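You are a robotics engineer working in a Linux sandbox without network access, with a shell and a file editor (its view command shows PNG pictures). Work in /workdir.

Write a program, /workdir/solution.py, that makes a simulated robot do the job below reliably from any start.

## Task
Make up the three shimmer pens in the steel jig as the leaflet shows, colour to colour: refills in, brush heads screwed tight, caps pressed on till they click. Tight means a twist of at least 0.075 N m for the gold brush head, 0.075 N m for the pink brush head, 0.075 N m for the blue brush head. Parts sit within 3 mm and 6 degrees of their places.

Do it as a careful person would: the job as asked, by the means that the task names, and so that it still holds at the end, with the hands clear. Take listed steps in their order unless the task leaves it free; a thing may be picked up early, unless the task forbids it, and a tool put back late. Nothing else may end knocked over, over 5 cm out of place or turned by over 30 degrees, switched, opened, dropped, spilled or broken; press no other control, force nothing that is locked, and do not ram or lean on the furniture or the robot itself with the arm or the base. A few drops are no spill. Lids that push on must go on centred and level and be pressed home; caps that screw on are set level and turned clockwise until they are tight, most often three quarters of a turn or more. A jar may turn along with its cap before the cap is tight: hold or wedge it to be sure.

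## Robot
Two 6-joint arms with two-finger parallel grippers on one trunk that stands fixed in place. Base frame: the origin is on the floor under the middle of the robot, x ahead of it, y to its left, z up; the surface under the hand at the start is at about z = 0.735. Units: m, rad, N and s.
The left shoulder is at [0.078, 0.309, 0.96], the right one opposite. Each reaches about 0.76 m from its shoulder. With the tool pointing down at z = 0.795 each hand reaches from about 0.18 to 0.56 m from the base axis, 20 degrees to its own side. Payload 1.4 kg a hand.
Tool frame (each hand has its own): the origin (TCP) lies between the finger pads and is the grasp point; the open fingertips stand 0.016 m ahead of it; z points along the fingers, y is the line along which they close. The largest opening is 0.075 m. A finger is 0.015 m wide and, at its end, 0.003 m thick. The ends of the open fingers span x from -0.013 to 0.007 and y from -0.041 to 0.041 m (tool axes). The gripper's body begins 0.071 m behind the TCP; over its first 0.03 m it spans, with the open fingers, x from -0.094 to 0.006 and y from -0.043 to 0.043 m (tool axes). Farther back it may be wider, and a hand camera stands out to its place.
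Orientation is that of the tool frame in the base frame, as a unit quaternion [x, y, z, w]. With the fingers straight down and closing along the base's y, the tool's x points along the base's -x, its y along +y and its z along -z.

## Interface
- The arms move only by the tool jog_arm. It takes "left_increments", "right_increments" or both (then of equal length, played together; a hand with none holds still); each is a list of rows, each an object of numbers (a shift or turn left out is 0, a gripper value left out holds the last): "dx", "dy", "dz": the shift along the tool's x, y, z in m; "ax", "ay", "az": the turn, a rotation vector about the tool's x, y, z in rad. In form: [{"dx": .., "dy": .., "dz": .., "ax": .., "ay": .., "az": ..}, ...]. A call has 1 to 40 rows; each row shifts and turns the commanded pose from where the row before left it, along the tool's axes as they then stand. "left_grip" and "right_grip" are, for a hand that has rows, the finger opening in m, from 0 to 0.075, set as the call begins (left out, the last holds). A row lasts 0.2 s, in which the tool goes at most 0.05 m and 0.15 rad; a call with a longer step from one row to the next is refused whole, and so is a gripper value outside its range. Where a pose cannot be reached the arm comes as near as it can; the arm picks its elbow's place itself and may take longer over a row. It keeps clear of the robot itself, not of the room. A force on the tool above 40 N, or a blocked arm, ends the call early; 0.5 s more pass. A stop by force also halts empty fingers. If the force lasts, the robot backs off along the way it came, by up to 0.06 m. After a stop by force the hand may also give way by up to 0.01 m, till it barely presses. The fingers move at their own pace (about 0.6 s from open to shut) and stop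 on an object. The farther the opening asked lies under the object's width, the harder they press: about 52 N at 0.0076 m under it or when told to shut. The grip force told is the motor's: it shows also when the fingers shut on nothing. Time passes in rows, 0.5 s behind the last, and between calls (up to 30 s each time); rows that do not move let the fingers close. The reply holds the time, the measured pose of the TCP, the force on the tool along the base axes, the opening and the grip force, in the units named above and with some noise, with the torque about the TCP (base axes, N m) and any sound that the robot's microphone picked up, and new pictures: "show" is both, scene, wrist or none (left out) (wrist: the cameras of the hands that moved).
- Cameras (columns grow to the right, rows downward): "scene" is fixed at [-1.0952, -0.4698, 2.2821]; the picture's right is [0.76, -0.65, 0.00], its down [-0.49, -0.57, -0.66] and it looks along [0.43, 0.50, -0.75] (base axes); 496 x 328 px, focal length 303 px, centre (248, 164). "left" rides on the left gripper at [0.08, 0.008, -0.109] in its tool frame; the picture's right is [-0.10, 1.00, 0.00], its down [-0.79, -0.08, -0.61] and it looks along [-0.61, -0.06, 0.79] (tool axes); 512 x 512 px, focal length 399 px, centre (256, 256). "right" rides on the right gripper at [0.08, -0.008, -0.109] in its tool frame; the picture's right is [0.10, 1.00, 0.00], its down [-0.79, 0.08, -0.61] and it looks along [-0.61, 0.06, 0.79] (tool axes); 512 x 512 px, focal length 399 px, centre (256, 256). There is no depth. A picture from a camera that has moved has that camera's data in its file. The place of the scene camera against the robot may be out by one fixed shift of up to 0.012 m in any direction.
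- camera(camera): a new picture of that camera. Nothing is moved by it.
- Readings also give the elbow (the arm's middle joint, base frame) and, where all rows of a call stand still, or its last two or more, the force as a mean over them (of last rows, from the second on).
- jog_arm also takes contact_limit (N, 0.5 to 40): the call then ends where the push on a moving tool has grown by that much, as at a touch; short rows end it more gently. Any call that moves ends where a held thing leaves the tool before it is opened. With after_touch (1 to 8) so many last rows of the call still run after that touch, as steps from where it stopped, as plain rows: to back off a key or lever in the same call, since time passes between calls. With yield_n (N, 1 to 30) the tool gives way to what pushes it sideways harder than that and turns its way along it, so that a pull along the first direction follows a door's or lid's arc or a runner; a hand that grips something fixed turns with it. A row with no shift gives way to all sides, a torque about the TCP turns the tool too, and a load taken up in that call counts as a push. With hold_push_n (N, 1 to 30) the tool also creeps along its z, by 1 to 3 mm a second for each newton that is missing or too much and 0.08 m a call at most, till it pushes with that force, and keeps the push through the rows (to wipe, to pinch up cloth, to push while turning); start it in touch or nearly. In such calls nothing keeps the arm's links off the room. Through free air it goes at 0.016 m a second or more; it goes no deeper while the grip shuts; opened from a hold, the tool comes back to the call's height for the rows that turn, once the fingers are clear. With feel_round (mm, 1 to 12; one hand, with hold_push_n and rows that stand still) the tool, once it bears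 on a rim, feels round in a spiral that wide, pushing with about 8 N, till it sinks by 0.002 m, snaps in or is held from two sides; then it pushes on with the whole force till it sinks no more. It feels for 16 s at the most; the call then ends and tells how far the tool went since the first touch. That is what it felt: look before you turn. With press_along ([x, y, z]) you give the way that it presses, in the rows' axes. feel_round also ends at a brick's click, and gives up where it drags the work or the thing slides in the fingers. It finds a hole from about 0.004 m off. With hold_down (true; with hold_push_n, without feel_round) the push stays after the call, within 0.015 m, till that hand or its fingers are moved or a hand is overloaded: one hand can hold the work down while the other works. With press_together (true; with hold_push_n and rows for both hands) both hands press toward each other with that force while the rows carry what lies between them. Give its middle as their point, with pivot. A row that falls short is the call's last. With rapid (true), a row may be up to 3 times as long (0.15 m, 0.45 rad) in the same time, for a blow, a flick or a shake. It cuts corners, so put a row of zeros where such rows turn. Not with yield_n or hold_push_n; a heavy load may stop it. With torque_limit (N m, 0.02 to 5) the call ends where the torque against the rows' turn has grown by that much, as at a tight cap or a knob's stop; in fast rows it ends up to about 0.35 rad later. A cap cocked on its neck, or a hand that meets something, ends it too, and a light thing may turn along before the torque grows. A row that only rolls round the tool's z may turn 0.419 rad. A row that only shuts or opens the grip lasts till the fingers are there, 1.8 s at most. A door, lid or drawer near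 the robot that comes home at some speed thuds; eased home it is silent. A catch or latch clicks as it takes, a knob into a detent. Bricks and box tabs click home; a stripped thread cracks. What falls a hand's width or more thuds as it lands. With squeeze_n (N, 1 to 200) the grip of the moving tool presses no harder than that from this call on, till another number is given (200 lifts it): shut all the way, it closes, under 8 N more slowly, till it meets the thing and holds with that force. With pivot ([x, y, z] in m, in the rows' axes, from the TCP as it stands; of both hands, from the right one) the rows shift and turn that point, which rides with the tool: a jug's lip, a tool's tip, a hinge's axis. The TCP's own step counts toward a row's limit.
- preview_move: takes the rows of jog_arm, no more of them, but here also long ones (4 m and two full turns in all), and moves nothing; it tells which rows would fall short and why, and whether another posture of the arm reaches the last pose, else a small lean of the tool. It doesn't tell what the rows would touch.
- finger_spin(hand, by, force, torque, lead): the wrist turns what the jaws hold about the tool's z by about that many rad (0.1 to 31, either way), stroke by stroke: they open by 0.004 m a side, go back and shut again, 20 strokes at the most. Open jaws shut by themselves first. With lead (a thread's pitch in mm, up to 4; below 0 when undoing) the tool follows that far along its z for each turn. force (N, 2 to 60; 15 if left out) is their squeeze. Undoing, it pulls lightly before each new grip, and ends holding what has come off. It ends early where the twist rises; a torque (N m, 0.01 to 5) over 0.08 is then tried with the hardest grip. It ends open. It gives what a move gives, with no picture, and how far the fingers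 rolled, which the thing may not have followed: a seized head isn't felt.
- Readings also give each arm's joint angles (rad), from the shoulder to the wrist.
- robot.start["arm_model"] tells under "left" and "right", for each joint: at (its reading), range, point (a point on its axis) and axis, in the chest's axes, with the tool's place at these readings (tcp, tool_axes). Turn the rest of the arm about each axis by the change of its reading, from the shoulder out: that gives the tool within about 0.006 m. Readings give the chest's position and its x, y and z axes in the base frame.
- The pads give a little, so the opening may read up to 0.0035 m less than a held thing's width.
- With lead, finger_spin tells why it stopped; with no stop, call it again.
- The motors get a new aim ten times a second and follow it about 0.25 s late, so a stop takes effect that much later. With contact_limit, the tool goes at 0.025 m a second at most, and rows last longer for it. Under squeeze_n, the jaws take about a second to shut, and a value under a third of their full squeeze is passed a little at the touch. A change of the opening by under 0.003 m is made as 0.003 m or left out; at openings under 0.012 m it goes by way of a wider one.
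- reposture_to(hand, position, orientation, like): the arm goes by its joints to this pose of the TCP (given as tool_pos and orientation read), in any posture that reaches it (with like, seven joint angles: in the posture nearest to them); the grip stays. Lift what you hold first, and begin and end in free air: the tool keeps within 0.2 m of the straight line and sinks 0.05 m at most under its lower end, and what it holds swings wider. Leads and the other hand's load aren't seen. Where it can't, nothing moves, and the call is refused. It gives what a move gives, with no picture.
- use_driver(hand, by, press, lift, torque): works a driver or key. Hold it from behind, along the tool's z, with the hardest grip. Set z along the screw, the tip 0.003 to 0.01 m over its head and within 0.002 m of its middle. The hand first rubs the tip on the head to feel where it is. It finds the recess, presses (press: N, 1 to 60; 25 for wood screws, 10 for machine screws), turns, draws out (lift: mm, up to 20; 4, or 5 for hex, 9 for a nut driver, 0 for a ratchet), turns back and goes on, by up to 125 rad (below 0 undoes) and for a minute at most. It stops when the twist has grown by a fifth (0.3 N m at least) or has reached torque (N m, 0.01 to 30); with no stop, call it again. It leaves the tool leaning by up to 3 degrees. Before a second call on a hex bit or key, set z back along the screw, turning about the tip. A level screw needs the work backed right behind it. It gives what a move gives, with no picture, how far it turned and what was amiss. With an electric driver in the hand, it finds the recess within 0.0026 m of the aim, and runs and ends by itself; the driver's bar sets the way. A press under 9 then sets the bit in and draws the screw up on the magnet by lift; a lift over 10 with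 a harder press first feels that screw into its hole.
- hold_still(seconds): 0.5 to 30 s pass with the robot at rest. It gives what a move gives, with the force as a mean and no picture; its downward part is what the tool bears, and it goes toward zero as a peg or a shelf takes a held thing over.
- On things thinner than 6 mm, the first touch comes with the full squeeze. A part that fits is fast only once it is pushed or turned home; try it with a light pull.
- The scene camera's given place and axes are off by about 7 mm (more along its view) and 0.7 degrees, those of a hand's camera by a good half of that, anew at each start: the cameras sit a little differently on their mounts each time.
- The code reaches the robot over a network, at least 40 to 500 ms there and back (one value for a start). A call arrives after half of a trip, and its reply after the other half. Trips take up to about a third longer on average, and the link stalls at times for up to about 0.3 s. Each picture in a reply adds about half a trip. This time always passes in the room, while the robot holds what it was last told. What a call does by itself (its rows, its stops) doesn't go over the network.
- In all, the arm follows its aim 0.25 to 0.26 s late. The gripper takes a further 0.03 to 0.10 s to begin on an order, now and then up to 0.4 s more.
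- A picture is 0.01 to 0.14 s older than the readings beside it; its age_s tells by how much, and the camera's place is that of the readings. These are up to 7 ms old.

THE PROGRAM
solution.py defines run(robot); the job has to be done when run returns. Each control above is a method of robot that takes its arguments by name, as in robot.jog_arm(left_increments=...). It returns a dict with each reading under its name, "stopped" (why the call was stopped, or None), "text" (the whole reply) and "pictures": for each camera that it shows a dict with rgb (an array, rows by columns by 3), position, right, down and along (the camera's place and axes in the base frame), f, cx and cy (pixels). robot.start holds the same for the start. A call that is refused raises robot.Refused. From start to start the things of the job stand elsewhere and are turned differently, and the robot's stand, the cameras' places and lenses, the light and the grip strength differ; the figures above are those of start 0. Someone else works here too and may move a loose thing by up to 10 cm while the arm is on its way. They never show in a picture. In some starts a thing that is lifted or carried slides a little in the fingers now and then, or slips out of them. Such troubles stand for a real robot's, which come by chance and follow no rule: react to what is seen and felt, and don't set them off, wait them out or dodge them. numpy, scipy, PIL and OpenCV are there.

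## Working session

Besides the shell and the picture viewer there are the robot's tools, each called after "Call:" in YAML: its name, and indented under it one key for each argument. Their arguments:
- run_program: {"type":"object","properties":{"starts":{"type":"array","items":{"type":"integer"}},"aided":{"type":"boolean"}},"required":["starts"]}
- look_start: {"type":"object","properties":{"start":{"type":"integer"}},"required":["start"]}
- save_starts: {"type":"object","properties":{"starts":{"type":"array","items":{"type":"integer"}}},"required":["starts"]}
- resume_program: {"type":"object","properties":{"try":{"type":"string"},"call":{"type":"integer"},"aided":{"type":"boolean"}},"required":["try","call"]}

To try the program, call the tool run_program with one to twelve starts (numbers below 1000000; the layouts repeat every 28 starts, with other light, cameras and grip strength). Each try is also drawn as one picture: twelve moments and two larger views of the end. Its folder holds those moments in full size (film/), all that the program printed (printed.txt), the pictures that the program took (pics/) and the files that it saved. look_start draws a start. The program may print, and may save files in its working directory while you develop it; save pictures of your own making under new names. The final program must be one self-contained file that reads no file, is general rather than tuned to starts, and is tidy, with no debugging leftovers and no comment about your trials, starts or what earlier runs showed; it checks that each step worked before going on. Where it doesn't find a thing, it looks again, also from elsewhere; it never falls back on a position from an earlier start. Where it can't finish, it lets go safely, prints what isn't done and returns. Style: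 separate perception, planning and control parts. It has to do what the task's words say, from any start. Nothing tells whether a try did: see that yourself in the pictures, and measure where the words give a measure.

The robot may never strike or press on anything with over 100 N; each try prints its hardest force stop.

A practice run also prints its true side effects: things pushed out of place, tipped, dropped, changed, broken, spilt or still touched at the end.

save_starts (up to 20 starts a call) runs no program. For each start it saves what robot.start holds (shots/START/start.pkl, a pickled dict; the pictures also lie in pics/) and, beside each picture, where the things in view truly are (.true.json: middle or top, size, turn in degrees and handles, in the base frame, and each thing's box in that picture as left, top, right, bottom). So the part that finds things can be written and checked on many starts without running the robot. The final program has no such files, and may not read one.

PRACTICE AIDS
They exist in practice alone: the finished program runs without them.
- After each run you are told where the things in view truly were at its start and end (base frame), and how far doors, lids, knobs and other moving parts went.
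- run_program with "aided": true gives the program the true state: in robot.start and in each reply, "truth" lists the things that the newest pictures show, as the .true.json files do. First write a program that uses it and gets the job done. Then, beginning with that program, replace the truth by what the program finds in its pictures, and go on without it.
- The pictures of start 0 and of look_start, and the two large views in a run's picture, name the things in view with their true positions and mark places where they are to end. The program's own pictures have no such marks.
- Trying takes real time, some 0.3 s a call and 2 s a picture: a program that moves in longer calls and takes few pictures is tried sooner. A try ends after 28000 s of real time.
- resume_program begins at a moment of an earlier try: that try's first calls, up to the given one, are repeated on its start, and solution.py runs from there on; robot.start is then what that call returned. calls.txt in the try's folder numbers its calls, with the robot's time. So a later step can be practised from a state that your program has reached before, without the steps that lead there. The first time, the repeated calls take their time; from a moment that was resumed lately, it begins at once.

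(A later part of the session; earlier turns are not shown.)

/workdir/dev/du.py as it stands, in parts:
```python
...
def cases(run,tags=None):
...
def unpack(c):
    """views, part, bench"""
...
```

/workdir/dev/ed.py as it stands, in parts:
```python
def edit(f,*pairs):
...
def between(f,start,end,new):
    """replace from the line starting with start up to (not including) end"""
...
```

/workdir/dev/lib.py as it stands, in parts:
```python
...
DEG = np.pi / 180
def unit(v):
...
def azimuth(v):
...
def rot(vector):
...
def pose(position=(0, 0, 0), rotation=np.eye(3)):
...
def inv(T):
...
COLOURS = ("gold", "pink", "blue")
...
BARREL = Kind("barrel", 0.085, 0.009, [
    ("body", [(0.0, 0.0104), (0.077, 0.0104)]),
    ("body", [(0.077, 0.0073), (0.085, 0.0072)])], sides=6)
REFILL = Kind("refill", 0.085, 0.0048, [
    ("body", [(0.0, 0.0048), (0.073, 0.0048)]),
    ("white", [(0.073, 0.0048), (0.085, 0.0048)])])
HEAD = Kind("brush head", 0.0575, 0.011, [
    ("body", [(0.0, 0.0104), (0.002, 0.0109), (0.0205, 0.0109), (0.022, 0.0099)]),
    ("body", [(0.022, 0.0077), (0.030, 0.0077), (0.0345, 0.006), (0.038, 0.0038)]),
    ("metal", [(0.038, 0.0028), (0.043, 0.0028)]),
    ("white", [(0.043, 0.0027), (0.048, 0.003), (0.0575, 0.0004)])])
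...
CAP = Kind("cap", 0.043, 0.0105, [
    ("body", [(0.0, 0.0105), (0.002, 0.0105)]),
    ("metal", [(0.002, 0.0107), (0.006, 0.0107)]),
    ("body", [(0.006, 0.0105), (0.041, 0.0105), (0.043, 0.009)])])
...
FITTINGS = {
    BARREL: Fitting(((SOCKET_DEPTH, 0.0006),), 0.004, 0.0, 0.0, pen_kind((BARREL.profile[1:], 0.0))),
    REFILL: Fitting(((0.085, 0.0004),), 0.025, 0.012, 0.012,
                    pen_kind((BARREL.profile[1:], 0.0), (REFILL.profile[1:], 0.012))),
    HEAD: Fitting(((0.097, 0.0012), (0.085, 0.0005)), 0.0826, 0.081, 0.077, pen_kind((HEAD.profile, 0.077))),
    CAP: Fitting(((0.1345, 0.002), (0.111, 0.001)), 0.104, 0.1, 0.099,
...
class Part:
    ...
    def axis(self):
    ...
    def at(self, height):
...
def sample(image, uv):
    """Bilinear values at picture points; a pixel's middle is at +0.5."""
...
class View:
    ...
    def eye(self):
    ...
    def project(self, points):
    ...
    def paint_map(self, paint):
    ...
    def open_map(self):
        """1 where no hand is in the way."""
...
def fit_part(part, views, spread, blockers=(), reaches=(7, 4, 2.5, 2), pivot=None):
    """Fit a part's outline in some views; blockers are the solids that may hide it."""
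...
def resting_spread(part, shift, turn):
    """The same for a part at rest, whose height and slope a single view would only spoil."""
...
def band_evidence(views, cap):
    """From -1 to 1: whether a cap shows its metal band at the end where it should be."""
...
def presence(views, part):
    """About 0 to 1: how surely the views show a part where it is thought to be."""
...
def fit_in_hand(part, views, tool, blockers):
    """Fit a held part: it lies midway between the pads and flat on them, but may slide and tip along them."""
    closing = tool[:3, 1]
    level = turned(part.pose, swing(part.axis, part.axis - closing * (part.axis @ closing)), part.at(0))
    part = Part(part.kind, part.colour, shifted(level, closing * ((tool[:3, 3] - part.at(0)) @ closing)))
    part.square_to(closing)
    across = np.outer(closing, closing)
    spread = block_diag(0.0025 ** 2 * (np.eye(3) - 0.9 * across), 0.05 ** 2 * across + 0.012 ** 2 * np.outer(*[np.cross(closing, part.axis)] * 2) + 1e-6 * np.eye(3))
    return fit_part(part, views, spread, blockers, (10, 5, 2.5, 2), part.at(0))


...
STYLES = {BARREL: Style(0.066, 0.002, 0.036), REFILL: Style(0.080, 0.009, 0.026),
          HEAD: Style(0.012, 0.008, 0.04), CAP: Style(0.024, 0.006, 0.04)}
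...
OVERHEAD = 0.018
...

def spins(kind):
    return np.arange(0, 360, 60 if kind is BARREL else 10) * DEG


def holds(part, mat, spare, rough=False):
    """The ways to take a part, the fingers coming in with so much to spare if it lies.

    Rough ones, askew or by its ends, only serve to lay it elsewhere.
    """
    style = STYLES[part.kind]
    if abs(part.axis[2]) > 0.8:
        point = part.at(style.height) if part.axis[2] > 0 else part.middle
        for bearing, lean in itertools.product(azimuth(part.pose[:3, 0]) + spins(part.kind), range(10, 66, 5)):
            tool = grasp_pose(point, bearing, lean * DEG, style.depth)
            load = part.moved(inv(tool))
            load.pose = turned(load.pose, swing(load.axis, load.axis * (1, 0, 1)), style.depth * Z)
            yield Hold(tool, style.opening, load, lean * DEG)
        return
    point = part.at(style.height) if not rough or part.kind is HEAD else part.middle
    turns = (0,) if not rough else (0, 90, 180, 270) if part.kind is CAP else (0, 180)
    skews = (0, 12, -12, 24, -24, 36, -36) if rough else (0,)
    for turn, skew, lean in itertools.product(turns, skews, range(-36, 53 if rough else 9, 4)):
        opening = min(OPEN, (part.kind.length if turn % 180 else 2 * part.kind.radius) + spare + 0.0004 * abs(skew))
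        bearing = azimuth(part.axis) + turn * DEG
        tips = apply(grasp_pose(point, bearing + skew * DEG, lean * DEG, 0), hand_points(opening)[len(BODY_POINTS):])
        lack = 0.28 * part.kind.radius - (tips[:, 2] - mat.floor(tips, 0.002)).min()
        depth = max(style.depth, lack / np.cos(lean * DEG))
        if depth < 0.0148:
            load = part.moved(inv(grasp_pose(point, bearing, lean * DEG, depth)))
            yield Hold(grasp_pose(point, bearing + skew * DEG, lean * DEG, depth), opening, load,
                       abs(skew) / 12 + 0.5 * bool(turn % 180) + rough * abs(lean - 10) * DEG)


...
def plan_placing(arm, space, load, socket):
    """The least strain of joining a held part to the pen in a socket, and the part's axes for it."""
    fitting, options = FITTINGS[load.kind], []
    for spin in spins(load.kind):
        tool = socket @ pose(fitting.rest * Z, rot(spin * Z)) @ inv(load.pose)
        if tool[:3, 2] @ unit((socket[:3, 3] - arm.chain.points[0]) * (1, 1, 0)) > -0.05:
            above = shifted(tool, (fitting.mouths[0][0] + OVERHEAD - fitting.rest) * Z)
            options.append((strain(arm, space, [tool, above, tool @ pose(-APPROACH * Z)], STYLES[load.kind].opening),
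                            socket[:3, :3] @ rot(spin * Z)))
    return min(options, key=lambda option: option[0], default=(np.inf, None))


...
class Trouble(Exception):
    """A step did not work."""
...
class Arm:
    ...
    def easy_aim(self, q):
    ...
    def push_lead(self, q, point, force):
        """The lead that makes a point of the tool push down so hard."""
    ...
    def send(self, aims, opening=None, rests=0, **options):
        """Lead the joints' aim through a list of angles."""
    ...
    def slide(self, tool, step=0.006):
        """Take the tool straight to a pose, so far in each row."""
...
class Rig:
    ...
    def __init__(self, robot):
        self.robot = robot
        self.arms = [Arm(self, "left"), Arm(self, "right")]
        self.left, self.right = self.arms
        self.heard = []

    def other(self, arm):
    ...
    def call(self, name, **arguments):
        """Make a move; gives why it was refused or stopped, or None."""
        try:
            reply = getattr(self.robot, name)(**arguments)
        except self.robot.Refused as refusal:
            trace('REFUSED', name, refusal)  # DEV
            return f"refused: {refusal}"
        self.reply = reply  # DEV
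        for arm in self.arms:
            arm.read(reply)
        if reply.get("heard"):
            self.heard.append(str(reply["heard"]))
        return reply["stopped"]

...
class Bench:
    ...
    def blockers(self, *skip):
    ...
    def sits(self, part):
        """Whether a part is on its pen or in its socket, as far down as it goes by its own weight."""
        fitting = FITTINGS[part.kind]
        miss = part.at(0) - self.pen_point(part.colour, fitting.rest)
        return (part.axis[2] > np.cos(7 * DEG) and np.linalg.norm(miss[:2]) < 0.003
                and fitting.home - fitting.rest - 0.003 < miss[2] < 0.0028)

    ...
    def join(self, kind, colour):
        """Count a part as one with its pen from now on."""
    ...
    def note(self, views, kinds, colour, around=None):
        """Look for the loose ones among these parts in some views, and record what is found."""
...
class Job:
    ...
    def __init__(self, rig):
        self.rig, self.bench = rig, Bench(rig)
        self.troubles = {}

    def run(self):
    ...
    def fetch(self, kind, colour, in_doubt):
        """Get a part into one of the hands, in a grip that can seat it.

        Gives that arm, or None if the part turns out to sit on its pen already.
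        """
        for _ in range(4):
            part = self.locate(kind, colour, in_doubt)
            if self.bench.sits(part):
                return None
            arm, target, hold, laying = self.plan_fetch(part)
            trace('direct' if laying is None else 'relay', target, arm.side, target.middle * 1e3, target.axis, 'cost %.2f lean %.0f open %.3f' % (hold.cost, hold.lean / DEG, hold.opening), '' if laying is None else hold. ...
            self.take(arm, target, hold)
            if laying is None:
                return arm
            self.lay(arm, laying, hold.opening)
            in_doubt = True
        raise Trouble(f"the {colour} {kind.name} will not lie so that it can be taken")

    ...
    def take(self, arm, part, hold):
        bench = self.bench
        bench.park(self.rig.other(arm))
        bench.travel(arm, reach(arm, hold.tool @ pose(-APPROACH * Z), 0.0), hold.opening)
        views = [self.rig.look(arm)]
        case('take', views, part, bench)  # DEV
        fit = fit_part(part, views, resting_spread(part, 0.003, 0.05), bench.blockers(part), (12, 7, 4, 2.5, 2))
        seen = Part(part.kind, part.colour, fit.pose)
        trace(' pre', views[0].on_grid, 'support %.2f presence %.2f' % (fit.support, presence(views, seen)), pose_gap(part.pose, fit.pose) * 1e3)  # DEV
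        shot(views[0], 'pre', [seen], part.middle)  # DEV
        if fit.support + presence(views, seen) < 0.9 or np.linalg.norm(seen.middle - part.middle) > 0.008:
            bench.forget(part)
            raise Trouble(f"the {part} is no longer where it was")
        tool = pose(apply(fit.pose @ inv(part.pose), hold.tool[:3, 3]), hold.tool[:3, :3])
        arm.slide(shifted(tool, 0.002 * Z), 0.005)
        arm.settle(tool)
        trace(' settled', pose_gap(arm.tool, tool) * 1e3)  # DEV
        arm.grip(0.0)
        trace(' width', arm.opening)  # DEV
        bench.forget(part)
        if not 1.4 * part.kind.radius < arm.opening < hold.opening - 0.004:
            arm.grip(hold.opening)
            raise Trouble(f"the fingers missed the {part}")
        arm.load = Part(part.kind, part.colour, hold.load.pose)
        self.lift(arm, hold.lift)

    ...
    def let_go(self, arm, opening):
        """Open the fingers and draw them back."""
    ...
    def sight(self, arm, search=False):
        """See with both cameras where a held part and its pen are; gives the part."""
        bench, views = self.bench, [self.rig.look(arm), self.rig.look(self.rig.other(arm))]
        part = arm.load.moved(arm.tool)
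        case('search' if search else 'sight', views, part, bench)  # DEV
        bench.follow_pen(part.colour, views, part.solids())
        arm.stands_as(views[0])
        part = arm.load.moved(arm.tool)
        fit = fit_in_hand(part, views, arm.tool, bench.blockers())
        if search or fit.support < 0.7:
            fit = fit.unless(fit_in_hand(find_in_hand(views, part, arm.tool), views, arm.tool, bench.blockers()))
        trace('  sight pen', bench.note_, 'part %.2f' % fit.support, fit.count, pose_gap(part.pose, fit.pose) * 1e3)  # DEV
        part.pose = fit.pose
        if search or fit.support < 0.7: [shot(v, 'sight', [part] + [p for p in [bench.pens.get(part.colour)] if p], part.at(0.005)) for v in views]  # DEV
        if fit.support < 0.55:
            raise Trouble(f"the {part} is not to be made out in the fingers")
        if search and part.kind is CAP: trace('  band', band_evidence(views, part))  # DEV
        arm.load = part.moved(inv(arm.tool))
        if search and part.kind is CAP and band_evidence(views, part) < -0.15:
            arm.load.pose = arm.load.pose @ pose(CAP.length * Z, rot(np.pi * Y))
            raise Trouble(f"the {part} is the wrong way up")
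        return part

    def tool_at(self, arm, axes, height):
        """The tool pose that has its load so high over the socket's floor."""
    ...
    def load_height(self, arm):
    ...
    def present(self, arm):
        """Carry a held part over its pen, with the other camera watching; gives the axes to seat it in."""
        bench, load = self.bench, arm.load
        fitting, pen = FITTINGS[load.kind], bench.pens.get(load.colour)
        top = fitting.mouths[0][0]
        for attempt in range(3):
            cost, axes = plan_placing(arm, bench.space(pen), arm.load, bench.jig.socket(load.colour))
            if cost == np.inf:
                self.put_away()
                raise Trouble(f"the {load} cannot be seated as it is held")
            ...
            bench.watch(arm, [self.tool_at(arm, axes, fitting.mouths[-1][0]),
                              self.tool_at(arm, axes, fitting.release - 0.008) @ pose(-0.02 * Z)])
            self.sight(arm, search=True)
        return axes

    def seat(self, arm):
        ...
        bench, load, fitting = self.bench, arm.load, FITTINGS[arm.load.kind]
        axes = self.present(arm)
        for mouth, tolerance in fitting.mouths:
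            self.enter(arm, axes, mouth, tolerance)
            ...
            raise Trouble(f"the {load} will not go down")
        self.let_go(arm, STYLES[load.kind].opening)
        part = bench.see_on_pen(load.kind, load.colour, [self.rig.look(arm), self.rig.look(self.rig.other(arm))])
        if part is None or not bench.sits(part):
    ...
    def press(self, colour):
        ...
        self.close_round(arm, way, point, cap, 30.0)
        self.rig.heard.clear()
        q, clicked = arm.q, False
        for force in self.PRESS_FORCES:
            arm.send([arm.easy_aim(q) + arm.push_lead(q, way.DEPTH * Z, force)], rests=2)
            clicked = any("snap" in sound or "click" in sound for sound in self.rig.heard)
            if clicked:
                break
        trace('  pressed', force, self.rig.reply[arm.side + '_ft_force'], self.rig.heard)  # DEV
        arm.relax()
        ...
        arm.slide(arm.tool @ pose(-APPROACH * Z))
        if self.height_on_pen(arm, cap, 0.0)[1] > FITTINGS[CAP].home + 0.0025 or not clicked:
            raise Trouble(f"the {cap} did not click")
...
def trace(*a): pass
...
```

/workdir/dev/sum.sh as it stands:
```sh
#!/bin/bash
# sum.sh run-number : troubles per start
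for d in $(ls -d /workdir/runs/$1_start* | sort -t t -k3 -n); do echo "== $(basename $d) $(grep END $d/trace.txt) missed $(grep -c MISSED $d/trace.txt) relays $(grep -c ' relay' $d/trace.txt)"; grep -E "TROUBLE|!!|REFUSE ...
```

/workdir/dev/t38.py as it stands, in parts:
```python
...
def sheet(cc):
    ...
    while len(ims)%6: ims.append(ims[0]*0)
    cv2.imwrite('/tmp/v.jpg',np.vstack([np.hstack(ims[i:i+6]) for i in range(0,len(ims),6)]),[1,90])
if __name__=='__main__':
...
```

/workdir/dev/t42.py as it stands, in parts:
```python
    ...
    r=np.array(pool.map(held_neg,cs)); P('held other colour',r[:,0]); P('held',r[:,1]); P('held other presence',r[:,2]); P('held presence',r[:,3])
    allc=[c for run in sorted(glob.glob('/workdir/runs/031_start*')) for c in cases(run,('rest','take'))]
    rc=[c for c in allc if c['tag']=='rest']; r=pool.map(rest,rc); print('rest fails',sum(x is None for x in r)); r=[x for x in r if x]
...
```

```bash
cd /workdir && dev/sum.sh 031 | cut -c1-140; grep -n -E "pressed|snap|on pen|rest|TROUBLE" runs/031_start9/trace.txt | tail -32 | cut -c1-170
```

```text
== 031_start0 1053 1550 END wall 1061 cpu 166 missed 0 relays 4
   743  brush head pink there is no clear way for the left arm x5
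   794  brush head blue there is no clear way for the left arm x5
   842  brush head pink there is no clear way for the left arm x5
   917  brush head blue there is no clear way for the left arm x5
== 031_start1 1908 2682 END wall 1751 cpu 207 missed 4 relays 2
   1040  brush head gold the gold brush head does not sit in its place
   1055  brush head gold the gold brush head is no longer on its pen
   1069  brush head gold the place of the gold pen is not as it was x2
   1265  brush head pink there is no clear way for the left arm x5
   1339  brush head blue there is no clear way for the left arm x5
   1392  brush head pink there is no clear way for the left arm x5
   1441  brush head blue there is no clear way for the left arm x5
   1543  cap gold the place of the gold pen is not as it was x10
== 031_start2 1498 2369 END wall 1407 cpu 199 missed 0 relays 6
   546  brush head gold the gold brush head is no longer on its pen
   560  brush head gold the place of the gold pen is not as it was x3
   970  brush head pink there is no clear way for the left arm x10
   1252  cap gold the gold cap is no longer where it was
== 031_start4   25   29 END wall 17 cpu 3 missed 0 relays 0
== 031_start5 3274 5013 END wall 3109 cpu 318 missed 8 relays 5
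   647  brush head gold the place of the gold pen is not as it was x5
   844  brush head pink there is no clear way for the left arm x5
   1245  brush head gold the place of the gold pen is not as it was x3
   1424  brush head pink there is no clear way for the left arm x5
   1536  cap gold the place of the gold pen is not as it was x5
   2897  cap blue the blue cap is not to be made out in the fingers x4
   2943  cap blue the blue cap is the wrong way up
   2972  cap gold the place of the gold pen is not as it was x5
   3147  cap blue the blue cap is no longer where it was
== 031_start6 1050 1893 END wall 1184 cpu 199 missed 0 relays 3
   688  brush head pink there is no clear way for the left arm x5
   755  brush head blue the blue brush head is no longer where it was
   779  brush head blue no hand can take the blue brush head where it is x4
   825  brush head pink there is no clear way for the left arm x5
   861  brush head blue no hand can take the blue brush head where it is x5
   1003  cap gold the place of the gold pen is not as it was
== 031_start7 1439 1951 END wall 1351 cpu 178 missed 7 relays 3
   666  brush head pink there is no clear way for the left arm x5
   885  brush head blue the blue brush head does not find its way in
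   893  brush head blue there is no clear way for the left arm x4
   967  brush head pink there is no clear way for the left arm x5
   1360  cap blue there is no clear way for the left arm x10
== 031_start8 1480 2071 END wall 1379 cpu 199 missed 6 relays 2
   549  brush head gold the gold brush head is not where it seemed to be
   966  brush head gold the gold brush head does not find its way in
   1165  brush head pink there is no clear way for the left arm x5
   1244  brush head blue there is no clear way for the left arm x5
   1288  brush head pink there is no clear way for the left arm x5
   1338  brush head blue there is no clear way for the left arm x5
== 031_start9 3479 5880 END wall 2827 cpu 395 missed 1 relays 3
   400  brush head gold the gold brush head is no longer where it was
   525  brush head gold the place of the gold pen is not as it was x3
   884  brush head pink the pink brush head is not to be seen x10
   2637  cap gold the place of the gold pen is not as it was x5
   3013  cap blue the blue cap is not to be made out in the fingers x3
   3202  cap blue there is no clear way for the left arm x2
   3234  cap gold the place of the gold pen is not as it was x4
   3390  cap gold the gold cap did not click
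== 031_start10 1740 2046 END wall 1415 cpu 193 missed 15 relays 2
   520  refill blue the blue refill does not find its way in
   1040  brush head gold the gold brush head does not find its way in
   1249  brush head pink there is no clear way for the left arm x5
   1300  brush head blue there is no clear way for the left arm x5
   1344  brush head pink there is no clear way for the left arm x5
   1387  brush head blue there is no clear way for the left arm x5
   1463  cap gold there is no clear way for the left arm x5
   1559  cap gold the place of the gold pen is not as it was x5
== 031_start11 1520 2285 END wall 1377 cpu 163 missed 0 relays 2
   695  brush head pink there is no clear way for the left arm x10
   1059  cap gold the place of the gold pen is not as it was x3
   1196  cap gold the gold cap did not click x6
   1499  cap gold the place of the gold pen is not as it was
== 031_start12 1484 2002 END wall 1421 cpu 178 missed 12 relays 2
   280  barrel gold the gold barrel will not go down
   458  barrel gold the gold barrel does not find its way in
   471  barrel gold the place of the gold pen is not as it was
   975  brush head gold the gold brush head does not find its way in
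   1190  brush head pink there is no clear way for the left arm x5
   1272  brush head blue there is no clear way for the left arm x5
   1324  brush head pink there is no clear way for the left arm x5
   1370  brush head blue there is no clear way for the left arm x5
298:2684 4574 TROUBLE cap gold the place of the gold pen is not as it was
299:2710 4613  rest ['0.59', '0.67/58 d0.37[-0.03 -0.24  0.08]', '0.72/63 d0.23[0.04 0.23 0.  ]'] 0.95 164 [ 0.21  0.06 -1.52] [ 0. -0.  1.]
301:2714 4620 TROUBLE cap gold the place of the gold pen is not as it was
302:2740 4659  rest ['0.68', '0.74/63 d0.36[-0.4  -0.01  0.08]', '0.66/59 d0.23[-0.05  0.11  0.06]'] 0.83 161 [-0.35  0.18 -1.39] [0. 0. 1.]
304:2744 4665 TROUBLE cap gold the place of the gold pen is not as it was
305:2770 4705  rest ['0.73', '0.73/63 d0.37[-0.46 -0.25 -0.  ]', '0.73/65 d0.23[-0.04  0.15  0.05]'] 0.93 160 [-0.13 -0.03 -1.57] [0. 0. 1.]
307:2774 4712 TROUBLE cap gold the place of the gold pen is not as it was
362:3013 5099 TROUBLE cap blue the blue cap is not to be made out in the fingers
382:3127 5294 TROUBLE cap blue the blue cap is not to be made out in the fingers
394:3194 5410 TROUBLE cap blue the blue cap is not to be made out in the fingers
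395:3202 5426 TROUBLE cap blue there is no clear way for the left arm
396:3205 5430 TROUBLE cap blue there is no clear way for the left arm
398:3230 5476  rest ['0.73', '0.73/66 d0.36[-0.52 -0.07  0.02]', '0.69/62 d0.24[-0.14  0.11  0.06]'] 0.95 163 [-0.33  0.2  -1.48] [0. 0. 1.]
400:3234 5482 TROUBLE cap gold the place of the gold pen is not as it was
401:3260 5522  rest ['0.69', '0.67/57 d0.37[-0.57 -0.04  0.04]', '0.71/64 d0.23[0.02 0.04 0.07]'] 0.75 148 [-0.53  0.21 -1.46] [0.01 0.   1.  ]
403:3264 5528  on pen True ['0.32', '0.35/26 d0.17[-0.06  0.07  0.03]'] 0.74 height 98.1
404:3277 5551   pressed 22 [0.4, 0.6, 20.1] []
405:3282 5558 TROUBLE cap gold the place of the gold pen is not as it was
406:3308 5597  rest ['0.59', '0.65/55 d0.36[-0.04  0.62  0.03]', '0.67/58 d0.23[ 0.05  0.33 -0.01]'] 0.81 167 [-0.37  0.67 -1.17] [0. 0. 1.]
408:3312 5604 TROUBLE cap gold the place of the gold pen is not as it was
409:3338 5643  rest ['0.70', '0.73/61 d0.36[-0.53 -0.08  0.02]', '0.64/56 d0.24[-0.01  0.28 -0.03]'] 0.91 155 [-0.2   0.12 -1.75] [0.01 0.   1.  ]
411:3342 5650 TROUBLE cap gold the place of the gold pen is not as it was
412:3368 5689  rest ['0.68', '0.69/59 d0.36[-0.64 -0.14 -0.03]', '0.70/64 d0.24[0.03 0.11 0.1 ]'] 0.92 156 [-0.24  0.08 -1.56] [ 0. -0.  1.]
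414:3372 5695  on pen True ['0.29', '0.31/24 d0.18[-0.06  0.1  -0.  ]'] 0.67 height 98.1
415:3385 5718   pressed 22 [-2.0, 0.9, 18.3] []
416:3390 5725  on pen True ['0.27', '0.31/25 d0.17[0.15 0.46 0.  ]'] 0.64 height 98.1
417:3390 5725 TROUBLE cap gold the gold cap did not click
436:3454 5832  rest ['0.00', '0.80/89 dinf[-0.07  0.24  0.1 ]', '0.67/41 d0.78[-0.07 -0.83  1.1 ]'] 0.74 165 [ 0.4   0.31 -0.44] [-0.  0.  1.]
438:3461 5848  on pen True ['0.78', '0.77/74 d0.18[-0.08  0.11  0.02]'] 0.90 height 99.2
439:3469 5863 !! jog_arm snap None
440:3469 5863   pressed 14 [-2.5, 0.3, 11.6] ['snap']
441:3474 5870  on pen True ['0.75', '0.75/71 d0.18[-0.06  0.06  0.04]'] 0.99 height 97.8
```

```bash
cd /workdir && sed -n '/CHECKPOINT cap_pink/,$p' runs/031_start9/trace.txt | head -0; grep -n "cap" runs/031_start9/trace.txt | sed -n 1,12p | cut -c1-150; sed -n 345,362p runs/031_start9/trace.txt | cut -c1-200; grep -n -B14 "2897 " runs/031_start5/trace.txt | cut -c1-200 | tail -32
```

```text
268:2548 4353 direct gold cap right [ 629.37 -176.33  751.61] [-0.32 -0.95  0.01] cost 0.00 lean 66 open 0.039 
293:2637 4500 TROUBLE cap gold the place of the gold pen is not as it was
298:2684 4574 TROUBLE cap gold the place of the gold pen is not as it was
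301:2714 4620 TROUBLE cap gold the place of the gold pen is not as it was
304:2744 4665 TROUBLE cap gold the place of the gold pen is not as it was
307:2774 4712 TROUBLE cap gold the place of the gold pen is not as it was
308:2792 4737 CHECKPOINT cap_gold wall 2213 cpu 342
310:2803 4757 relay blue cap right [ 673.67 -226.77  751.76] [-0.72  0.69 -0.  ] cost 1.16 lean -132 open 0.061 [ 423.5 -240.5  752. ]
315:2841 4824 direct blue cap right [ 422.75 -234.33  750.29] [ 0.1  -0.99  0.12] cost 0.00 lean 59 open 0.039 
362:3013 5099 TROUBLE cap blue the blue cap is not to be made out in the fingers
382:3127 5294 TROUBLE cap blue the blue cap is not to be made out in the fingers
394:3194 5410 TROUBLE cap blue the blue cap is not to be made out in the fingers
2903 4911   sight pen ['0.00', '0.62/98 dinf[ 0.17 -0.03 -0.09]', '0.72/91 d0.47[-0.45  0.32  0.01]'] part 0.34 56 [ 0.47  0.17  0.22  2.24 -9.36  0.73]
2903 4911    dipped [ 0.22  0.07 -3.13]
2919 4945   sight pen ['0.00', '0.60/93 dinf[-2.67 -2.31  0.52]', '0.71/88 d0.48[-5.95  0.53  0.94]'] part 0.25 45 [ -4.39  -2.67  -2.31  54.31 -13.53   0.59]
2919 4945    gap [ -2.26  -3.31 -13.33 -84.61  57.78  -0.  ] height 17.8
2929 4960   sight pen ['0.00', '0.65/111 dinf[ 1.98  3.32 -0.18]', '0.69/75 d0.49[4.53 0.53 0.09]'] part 0.34 61 [  9.27   9.64   0.54  84.37 -53.04   1.3 ]
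2929 4960    gap [ -9.45 -10.79  -2.16 -94.05  45.63  -1.52] height 6.7
2943 4985   sight pen ['0.00', '0.65/123 dinf[ 3.15  5.52 -0.04]', '0.53/70 d0.48[5.31 0.46 0.55]'] part 0.36 65 [  0.58   1.77   0.35 -38.85  47.3    0.36]
2943 4985    gap [-9.05 -4.96 -6.67  0.   -3.72  0.  ] height 11.2
2957 5009   sight pen ['0.00', '0.64/112 dinf[ 3.52  4.81 -0.2 ]', '0.58/76 d0.48[ 5.51  0.87 -0.21]'] part 0.35 65 [ 0.55 -0.23 -0.36 20.52 22.2   1.35]
2957 5009    gap [ -8.21  -4.54 -11.1  -50.74   0.     0.  ] height 15.6
2971 5033   sight pen ['0.00', '0.49/99 dinf[ 3.69 -3.29  1.19]', '0.72/98 d0.49[7.7  0.21 0.18]'] part 0.23 40 [ 1.28  0.09  1.47 17.31 12.75  0.48]
2971 5033    gap [ -8.44   1.97  -7.8  -15.57   0.     0.  ] height 12.3
2985 5056   sight pen ['0.00', '0.56/116 dinf[ 3.8  -4.7   1.14]', '0.71/93 d0.48[ 7.4   0.11 -0.02]'] part 0.23 41 [  0.31  -2.02   0.36  35.04 -15.54   0.27]
2985 5056    gap [ -6.64   4.62  -6.26 -49.62  11.93   0.  ] height 10.8
2999 5078   sight pen ['0.00', '0.06/12 dinf[ 1.1  -1.15  0.6 ]', '0.70/90 d0.48[ 6.02 -1.95 -0.09]'] part 0.29 55 [-1.24  1.73 -1.22  6.93 27.11  0.46]
2999 5078    gap [-4.25  1.54 -6.05 -2.79 -0.    1.11] height 10.5
3013 5099   sight pen ['0.00', '0.31/58 dinf[ 2.34 -2.85  1.12]', '0.69/87 d0.47[ 5.23 -0.03  0.68]'] part 0.19 37 [-0.96  0.33 -0.27 -9.92 -0.24 -0.13]
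3013 5099 TROUBLE cap blue the blue cap is not to be made out in the fingers
498-2817 4363   sight pen ['0.00', '0.57/143 dinf[3.32 8.99 0.6 ]', '0.29/21 d0.69[ 2.24 -0.57  0.51]'] part 0.31 59 [-3.97 -3.43 -2.68 -7.52 -0.7  -0.19]
499-2817 4363    gap [  2.63  -2.13  -3.7   -0.     6.4  -10.55] height 8.2
500-2826 4373   sight pen ['0.00', '0.72/181 dinf[4.31 8.97 0.05]', '0.31/21 d0.70[ 1.77 -1.38  0.57]'] part 0.25 48 [  2.44   2.3   -0.69  46.86 -11.78   0.49]
501-2826 4373    gap [ -0.72  -5.97  -1.88 -57.48   8.05 -10.81] height 6.4
502-2838 4389   sight pen ['0.00', '0.65/157 dinf[3.55 9.74 0.1 ]', '0.44/34 d0.68[ 4.18  2.02 -0.33]'] part 0.34 66 [  2.49   0.19   1.58 -61.07 -26.58  -1.56]
503-2838 4389    gap [-3.01 -3.66 -7.66 39.31 37.43 -6.81] height 12.2
504-2852 4409   sight pen ['0.00', '0.69/162 dinf[4.69 8.96 0.4 ]', '0.34/28 d0.67[ 2.66  1.39 -0.04]'] part 0.33 64 [ -1.21  -2.51  -0.38 -52.9   12.72  -1.24]
505-2852 4409    gap [-0.17 -2.52 -9.95 31.85  0.   -0.24] height 14.5
506-2866 4427   sight pen ['0.00', '0.69/175 dinf[4.71 9.01 0.39]', '0.35/25 d0.68[ 3.2   0.8  -0.05]'] part 0.25 49 [  0.45  -0.51  -0.12 -28.56   1.85  -0.41]
507-2866 4427    gap [-1.37 -3.1  -5.41  8.42  0.   -0.  ] height 9.9
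508-2874 4436   sight pen ['0.00', '0.74/190 dinf[5.7  9.94 0.5 ]', '0.34/23 d0.68[ 2.15 -1.34  0.16]'] part 0.26 51 [  -2.34   -2.04   -9.83 -110.28   74.58   20.55]
509-2874 4436    gap [  3.26  -1.14   3.88 141.24 -63.12 -38.92] height -1.9
510-2883 4447   sight pen ['0.00', '0.61/143 dinf[3.83 8.53 0.65]', '0.35/23 d0.69[ 2.4  -0.32  0.42]'] part 0.22 43 [  1.59   0.84   1.35 -15.45 -37.51   0.35]
511-2883 4447    gap [ 0.99 -4.01 -0.46 14.9  51.97 -6.96] height 5.0
512:2897 4463   sight pen ['0.00', '0.46/110 dinf[ 1.11  6.43 -0.76]', '0.51/34 d0.68[3.51 1.08 0.02]'] part 0.20 38 [  0.75  -0.3   -0.45 -16.82   7.31  -1.6 ]
513:2897 4463 TROUBLE cap blue the blue cap is not to be made out in the fingers
```

```bash
cd /workdir && ls runs/031_start9/ | grep snap | awk -F'[p_]' '$2>2930 && $2<3020' ; ls runs/031_start5/ | grep snap | awk -F'[p_]' '$2>2780 && $2<2900'
```

```text
snap2971_118.jpg
snap2971_119.jpg
snap2985_120.jpg
snap2985_121.jpg
snap3013_122.jpg
snap3013_123.jpg
snap2883_130.jpg
snap2883_131.jpg
snap2897_132.jpg
snap2897_133.jpg
```

```bash
cd /workdir/dev && export OMP_NUM_THREADS=1 && cat > t43.py <<'E'
from du import *
# all cap 'take' and 'find' cases: crop + band evidence
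tiles=[]
for run in sorted(glob.glob('/workdir/runs/031_start*')):
    for c in cases(run,('take',)):
        if c['part'][0]!='cap': continue
        views,part,b=unpack(c); v=views[0]
        fit=fit_part(part,views,resting_spread(part,0.003,0.05),b.blockers(part),(12,7,4,2.5,2)); part.pose=fit.pose
        ev=band_evidence(views,part)
        sc=3; im=cv2.resize(np.clip(v.rgb[...,::-1],0,255).astype('u1'),None,fx=sc,fy=sc,interpolation=cv2.INTER_CUBIC)
        u=v.project(part.at(-0.004))*sc; cv2.circle(im,tuple(map(int,u)),4,(0,0,255),-1)
        im=cv2.getRectSubPix(im,(340,340),tuple(map(float,v.project(part.middle)*sc)))
        im=cv2.resize(im,(260,260),interpolation=cv2.INTER_AREA)
        cv2.putText(im,'%s@%d %.2f'%(run.split('start')[1],c['call'],ev),(4,20),0,0.6,(0,255,255),2); tiles.append(im)
print(len(tiles))
while len(tiles)%6: tiles.append(0*tiles[0])
cv2.imwrite('/tmp/v.jpg',np.vstack([np.hstack(tiles[i:i+6]) for i in range(0,len(tiles),6)]))
E
python3 t43.py
```

```text
36
```

View /tmp/v.jpg

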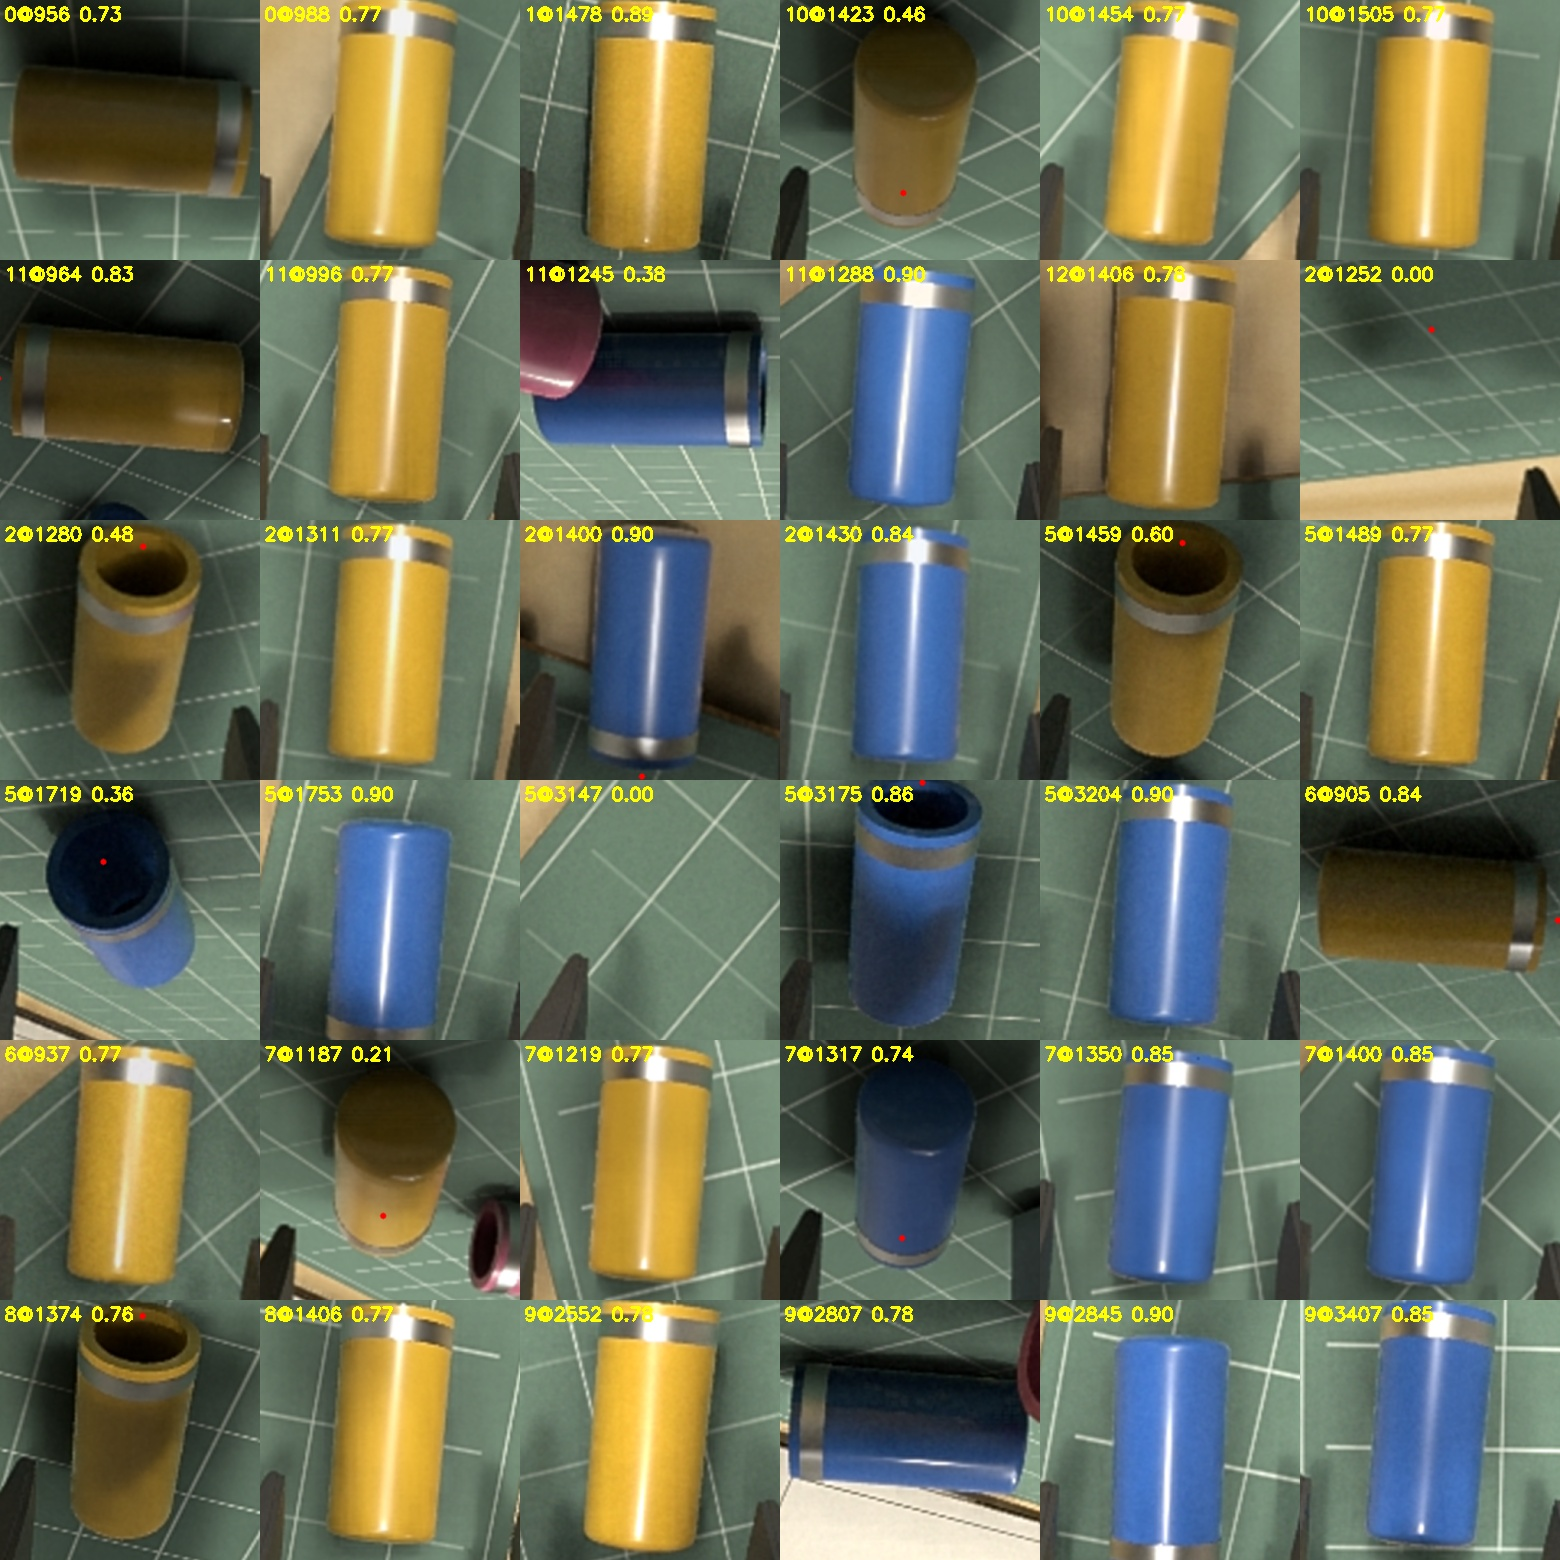

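```bash
cd /workdir/dev && export OMP_NUM_THREADS=1 && python3 - <<'E'
from ed import *
between('04','def band_evidence','def presence','''def band_evidence(views, cap):
    """From -1 to 1: whether a cap shows its metal band near the end where it should be, not the other."""
    heights = np.arange(-0.012, CAP.length + 0.0121, 0.001)
    sums, weight = np.zeros((2, len(heights))), np.zeros(len(heights))
    for view in views:
        sight = view.eye - cap.middle
        side = np.cross(cap.axis, unit(sight))
        angles = np.linspace(-0.9, 0.9, 7)[:, None]
        ring = CAP.radius * (np.cos(angles) * np.cross(unit(side), cap.axis) + np.sin(angles) * unit(side))
        uv = view.project(cap.at(heights[:, None])[:, None] + ring)
        seen = sample(view.open_map(), uv) * (side @ side) * (0.2 / np.linalg.norm(sight)) ** 2
        sums += [(sample(view.paint_map(paint), uv) * seen).sum(axis=1) for paint in (cap.colour, "metal")]
        weight += seen.sum(axis=1)
    body, metal = sums / (weight + 0.5)

    def band(body, metal):
        return ((np.minimum(body[7:], body[:-7] + 0.6 * metal[3:-4]) - body[3:-4])[:24]).max()
    return band(body, metal) - band(body[::-1], metal[::-1])


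''')
E
./build.sh dev/x0.py; cat > t44.py <<'E'
from du import *
for run in sorted(glob.glob('/workdir/runs/031_start*')):
    out=[]
    for c in cases(run,('take','search')):
        if c['part'][0]!='cap': continue
        views,part,b=unpack(c)
        if c['tag']=='take':
            fit=fit_part(part,views,resting_spread(part,0.003,0.05),b.blockers(part),(12,7,4,2.5,2)); part.pose=fit.pose
        out.append('%s%d:%.2f'%(c['tag'][0],c['call'],band_evidence(views,part)))
    print(run.split('start')[1],' '.join(out))
E
python3 t44.py
```

```text
0 t956:0.80 t988:0.70 s1003:0.34
1 t1478:0.80 s1497:0.31
10 t1423:0.15 t1454:0.75 t1505:0.62 s1524:0.32
11 t964:0.87 t996:0.50 s1011:0.61 t1245:0.71 t1288:0.95 s1306:0.36
12 t1406:0.82 s1423:0.46
2 t1252:0.00 t1280:0.60 t1311:0.64 s1331:0.29 t1400:0.59 t1430:0.89 s1446:0.52
4 
5 t1459:0.85 t1489:0.67 s1505:0.51 t1719:0.41 t1753:-0.95 s1772:0.17 s2910:0.19 s2921:0.21 s2932:0.23 s2943:0.16 t3147:0.00 t3175:0.93 t3204:0.95 s3220:0.46
6 t905:0.74 t937:0.71 s953:0.53
7 t1187:0.09 t1219:0.72 s1235:0.32 t1317:0.68 t1350:0.89 t1400:0.88
8 t1374:0.77 t1406:0.70 s1422:0.35
9 t2552:0.74 s2571:0.51 t2807:0.78 t2845:-0.90 s2860:0.20 s3026:0.27 s3140:0.29 t3407:0.87 s3422:0.74
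```

```bash
cd /workdir/dev && export OMP_NUM_THREADS=1 && python3 - <<'E'
from ed import *
edit('09',
("""        if search and part.kind is CAP: trace('  band', band_evidence(views, part))  # DEV
""",""),
("""        if search and part.kind is CAP and band_evidence(views, part) < -0.15:
            arm.load.pose = arm.load.pose @ pose(CAP.length * Z, rot(np.pi * Y))
            raise Trouble(f"the {part} is the wrong way up")
""",""),
("""        if fit.support + presence(views, seen) < 0.9 or np.linalg.norm(seen.middle - part.middle) > 0.008:
""","""        if (fit.support + presence(views, seen) < 0.9 or np.linalg.norm(seen.middle - part.middle) > 0.008
                or part.kind is CAP and band_evidence(views, seen) < -0.2):
"""),
("""        for _ in range(4):
            trace('  lowered, over release by %.1f' % ((self.load_height(arm) - fitting.release) * 1e3))  # DEV
            if self.load_height(arm) < fitting.release:
                break
            arm.slide(self.tool_at(arm, axes, fitting.release - 0.008), 0.002)
""","""        release = release_height(arm.load)
        for _ in range(4):
            trace('  lowered, over release by %.1f' % ((self.load_height(arm) - release) * 1e3))  # DEV
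            if self.load_height(arm) < release:
                break
            arm.slide(self.tool_at(arm, axes, release - 0.008), 0.002)
"""),
("self.tool_at(arm, axes, fitting.release - 0.008) @ pose(-0.02 * Z)])","self.tool_at(arm, axes, release_height(arm.load) - 0.008) @ pose(-0.02 * Z)])"),
("""        self.rig.heard.clear()
        q, clicked = arm.q, False
        for force in self.PRESS_FORCES:
            arm.send([arm.easy_aim(q) + arm.push_lead(q, way.DEPTH * Z, force)], rests=2)
            clicked = any("snap" in sound or "click" in sound for sound in self.rig.heard)
            if clicked:
                break
""","""        q, before = arm.q, self.rig.clicks
        for force in self.PRESS_FORCES:
            arm.send([arm.easy_aim(q) + arm.push_lead(q, way.DEPTH * Z, force)], rests=2)
            if self.rig.clicks > before or colour in self.clicked and force > 15:
                self.clicked.add(colour)
                break
"""),
("self.rig.reply[arm.side + '_ft_force'], self.rig.heard)","self.rig.reply[arm.side + '_ft_force'], self.rig.clicks)"),
("FITTINGS[CAP].home + 0.0025 or not clicked:","FITTINGS[CAP].home + 0.0025 or colour not in self.clicked:"),
("        self.troubles = {}\n","        self.troubles, self.clicked = {}, set()\n"),
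("""        axes = self.present(arm)
        for mouth""","""        axes, clicks = self.present(arm), self.rig.clicks
        for mouth"""),
("""        self.let_go(arm, STYLES[load.kind].opening)
        part = bench""","""        if load.kind is CAP and self.rig.clicks > clicks:
            self.clicked.add(load.colour)
        self.let_go(arm, STYLES[load.kind].opening)
        part = bench"""),
)
edit('07',("        self.heard = []\n","        self.clicks = 0\n"),
("""        if reply.get("heard"):
            self.heard.append(str(reply["heard"]))
""","""        self.clicks += any(sound in str(reply.get("heard")) for sound in ("snap", "click"))
"""))
edit('08',("fitting.home - fitting.rest - 0.003 < miss[2]","fitting.home - fitting.rest - 0.004 < miss[2]"))
edit('05',("""def spins(kind):""",'''def grip_height(kind, lean):
    """How high up a part to take it, so that with the hand leaning so its camera shows what is under it."""
    return min(STYLES[kind].height, 0.0655 / (np.sin(lean) + 0.123 * np.cos(lean)) - 0.012)


def release_height(load):
    """From how high over the socket's floor a held part may be let go: fingers do not fit into a barrel."""
    lowest = BARREL.length + 0.02 - (STYLES[REFILL].depth * Z - load.at(0)) @ load.axis
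    return max(FITTINGS[load.kind].release, lowest if load.kind is REFILL else 0.0)


def spins(kind):'''),
("""        point = part.at(style.height) if part.axis[2] > 0 else part.middle
        for bearing, lean in itertools.product(azimuth(part.pose[:3, 0]) + spins(part.kind), range(10, 66, 5)):
""","""        for bearing, lean in itertools.product(azimuth(part.pose[:3, 0]) + spins(part.kind), range(10, 66, 5)):
            point = part.at(grip_height(part.kind, lean * DEG)) if part.axis[2] > 0 else part.middle
"""),
("""    point = part.at(style.height) if not rough or part.kind is HEAD else part.middle
    turns =""","""    point = part.at(grip_height(part.kind, 65 * DEG)) if not rough or part.kind is HEAD else part.middle
    turns ="""),
("""    fitting, options = FITTINGS[load.kind], []
    for spin in spins(load.kind):
        tool = socket @ pose(fitting.rest * Z, rot(spin * Z)) @ inv(load.pose)
""","""    fitting, options = FITTINGS[load.kind], []
    lowest = max(fitting.rest, release_height(load) - 0.008)
    for spin in spins(load.kind):
        tool = socket @ pose(lowest * Z, rot(spin * Z)) @ inv(load.pose)
"""),
("+ OVERHEAD - fitting.rest) * Z)","+ OVERHEAD - lowest) * Z)"))
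edit('04',("""    spread = block_diag(0.0025 ** 2 * (np.eye(3) - 0.9 * across), 0.05 ** 2 * across + 0.012 ** 2 * np.outer(*[np.cross(closing, part.axis)] * 2) + 1e-6 * np.eye(3))
""","""    aside = np.cross(closing, part.axis)
    spread = block_diag(0.0025 ** 2 * (np.eye(3) - 0.9 * across),
                        0.05 ** 2 * across + 0.012 ** 2 * np.outer(aside, aside) + 1e-6 * np.eye(3))
"""))
E
./build.sh dev/x0.py; grep -h " direct .* \(barrel\|refill\)" ../runs/031_start*/trace.txt | awk '{print $5,$(NF-2)}' | sort | uniq -c | tr '\n' ';'
cat > t45.py <<'E'
from du import *
import lib
lib.trace=lambda *a: print('     ',*a)
for run in sys.argv[1:]:
    for c in cases(run,('survey',)):
        views,part,b=unpack(c); old=dict(b.parts); b.parts={}
        halves=[[v for v in views if v.side==s] for s in ('left','right')]
        lib.trace=lambda *a: opts.append(a); opts=[]
        for kinds, order in (((BARREL, REFILL), halves), ((HEAD, CAP), halves[::-1])):
            for colour, vs in itertools.product(COLOURS, order):
                missing = [kind for kind in kinds if (kind, colour) not in b.parts]
                if missing: b.note(vs, missing, colour)
        print(run.split('start')[1],len(old),len(b.parts),[ '%s %.0fmm %.0fdeg'%(p,np.linalg.norm(p.middle-old[k].middle)*1e3,np.degrees(np.arccos(np.clip(p.axis@old[k].axis,-1,1)))) if k in old else 'new %s'%p for k,p in b.parts.items() if k not in old or np.linalg.norm(p.middle-old[k].middle)>0.004 or p.axis@old[k].axis<0.95],
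          'best q',np.array([o[0][0] for a in opts for o in a[2] if o]).round(2).min(),flush=True)
E
(python3 t45.py ../runs/031_start{0,1,2,5,6} > /tmp/a.txt &  python3 t45.py ../runs/031_start{7,8,9,10,11,12} > /tmp/b.txt; wait; cat /tmp/a.txt /tmp/b.txt)
```

```text
      5 barrel 10;      3 barrel 15;      4 barrel 20;      1 barrel 22;      1 barrel 24;      6 barrel 25;      1 barrel 28;      3 barrel 30;      4 barrel 35;      1 barrel 40;      1 barrel 43;      2 barrel 44;      1 barrel 48;      1 refill 15;      6 refill 20;      1 refill 24;      4 refill 25;      1 refill 29;      7 refill 30;      1 refill 31;      1 refill 34;      2 refill 35;      2 refill 39;      2 refill 40;      2 refill 44;      1 refill 45;      1 refill 48;      1 refill 54;0 12 12 [] best q 0.69
1 12 12 [] best q 0.68
2 11 12 ['new pink brush head', 'pink cap 305mm 55deg'] best q 0.57
5 11 11 [] best q 0.52
6 12 12 [] best q 0.68
7 12 12 ['blue cap 6mm 1deg'] best q 0.69
8 11 11 [] best q 0.64
9 11 11 [] best q 0.52
10 12 12 [] best q 0.58
11 11 11 [] best q 0.41
12 12 12 [] best q 0.64
```

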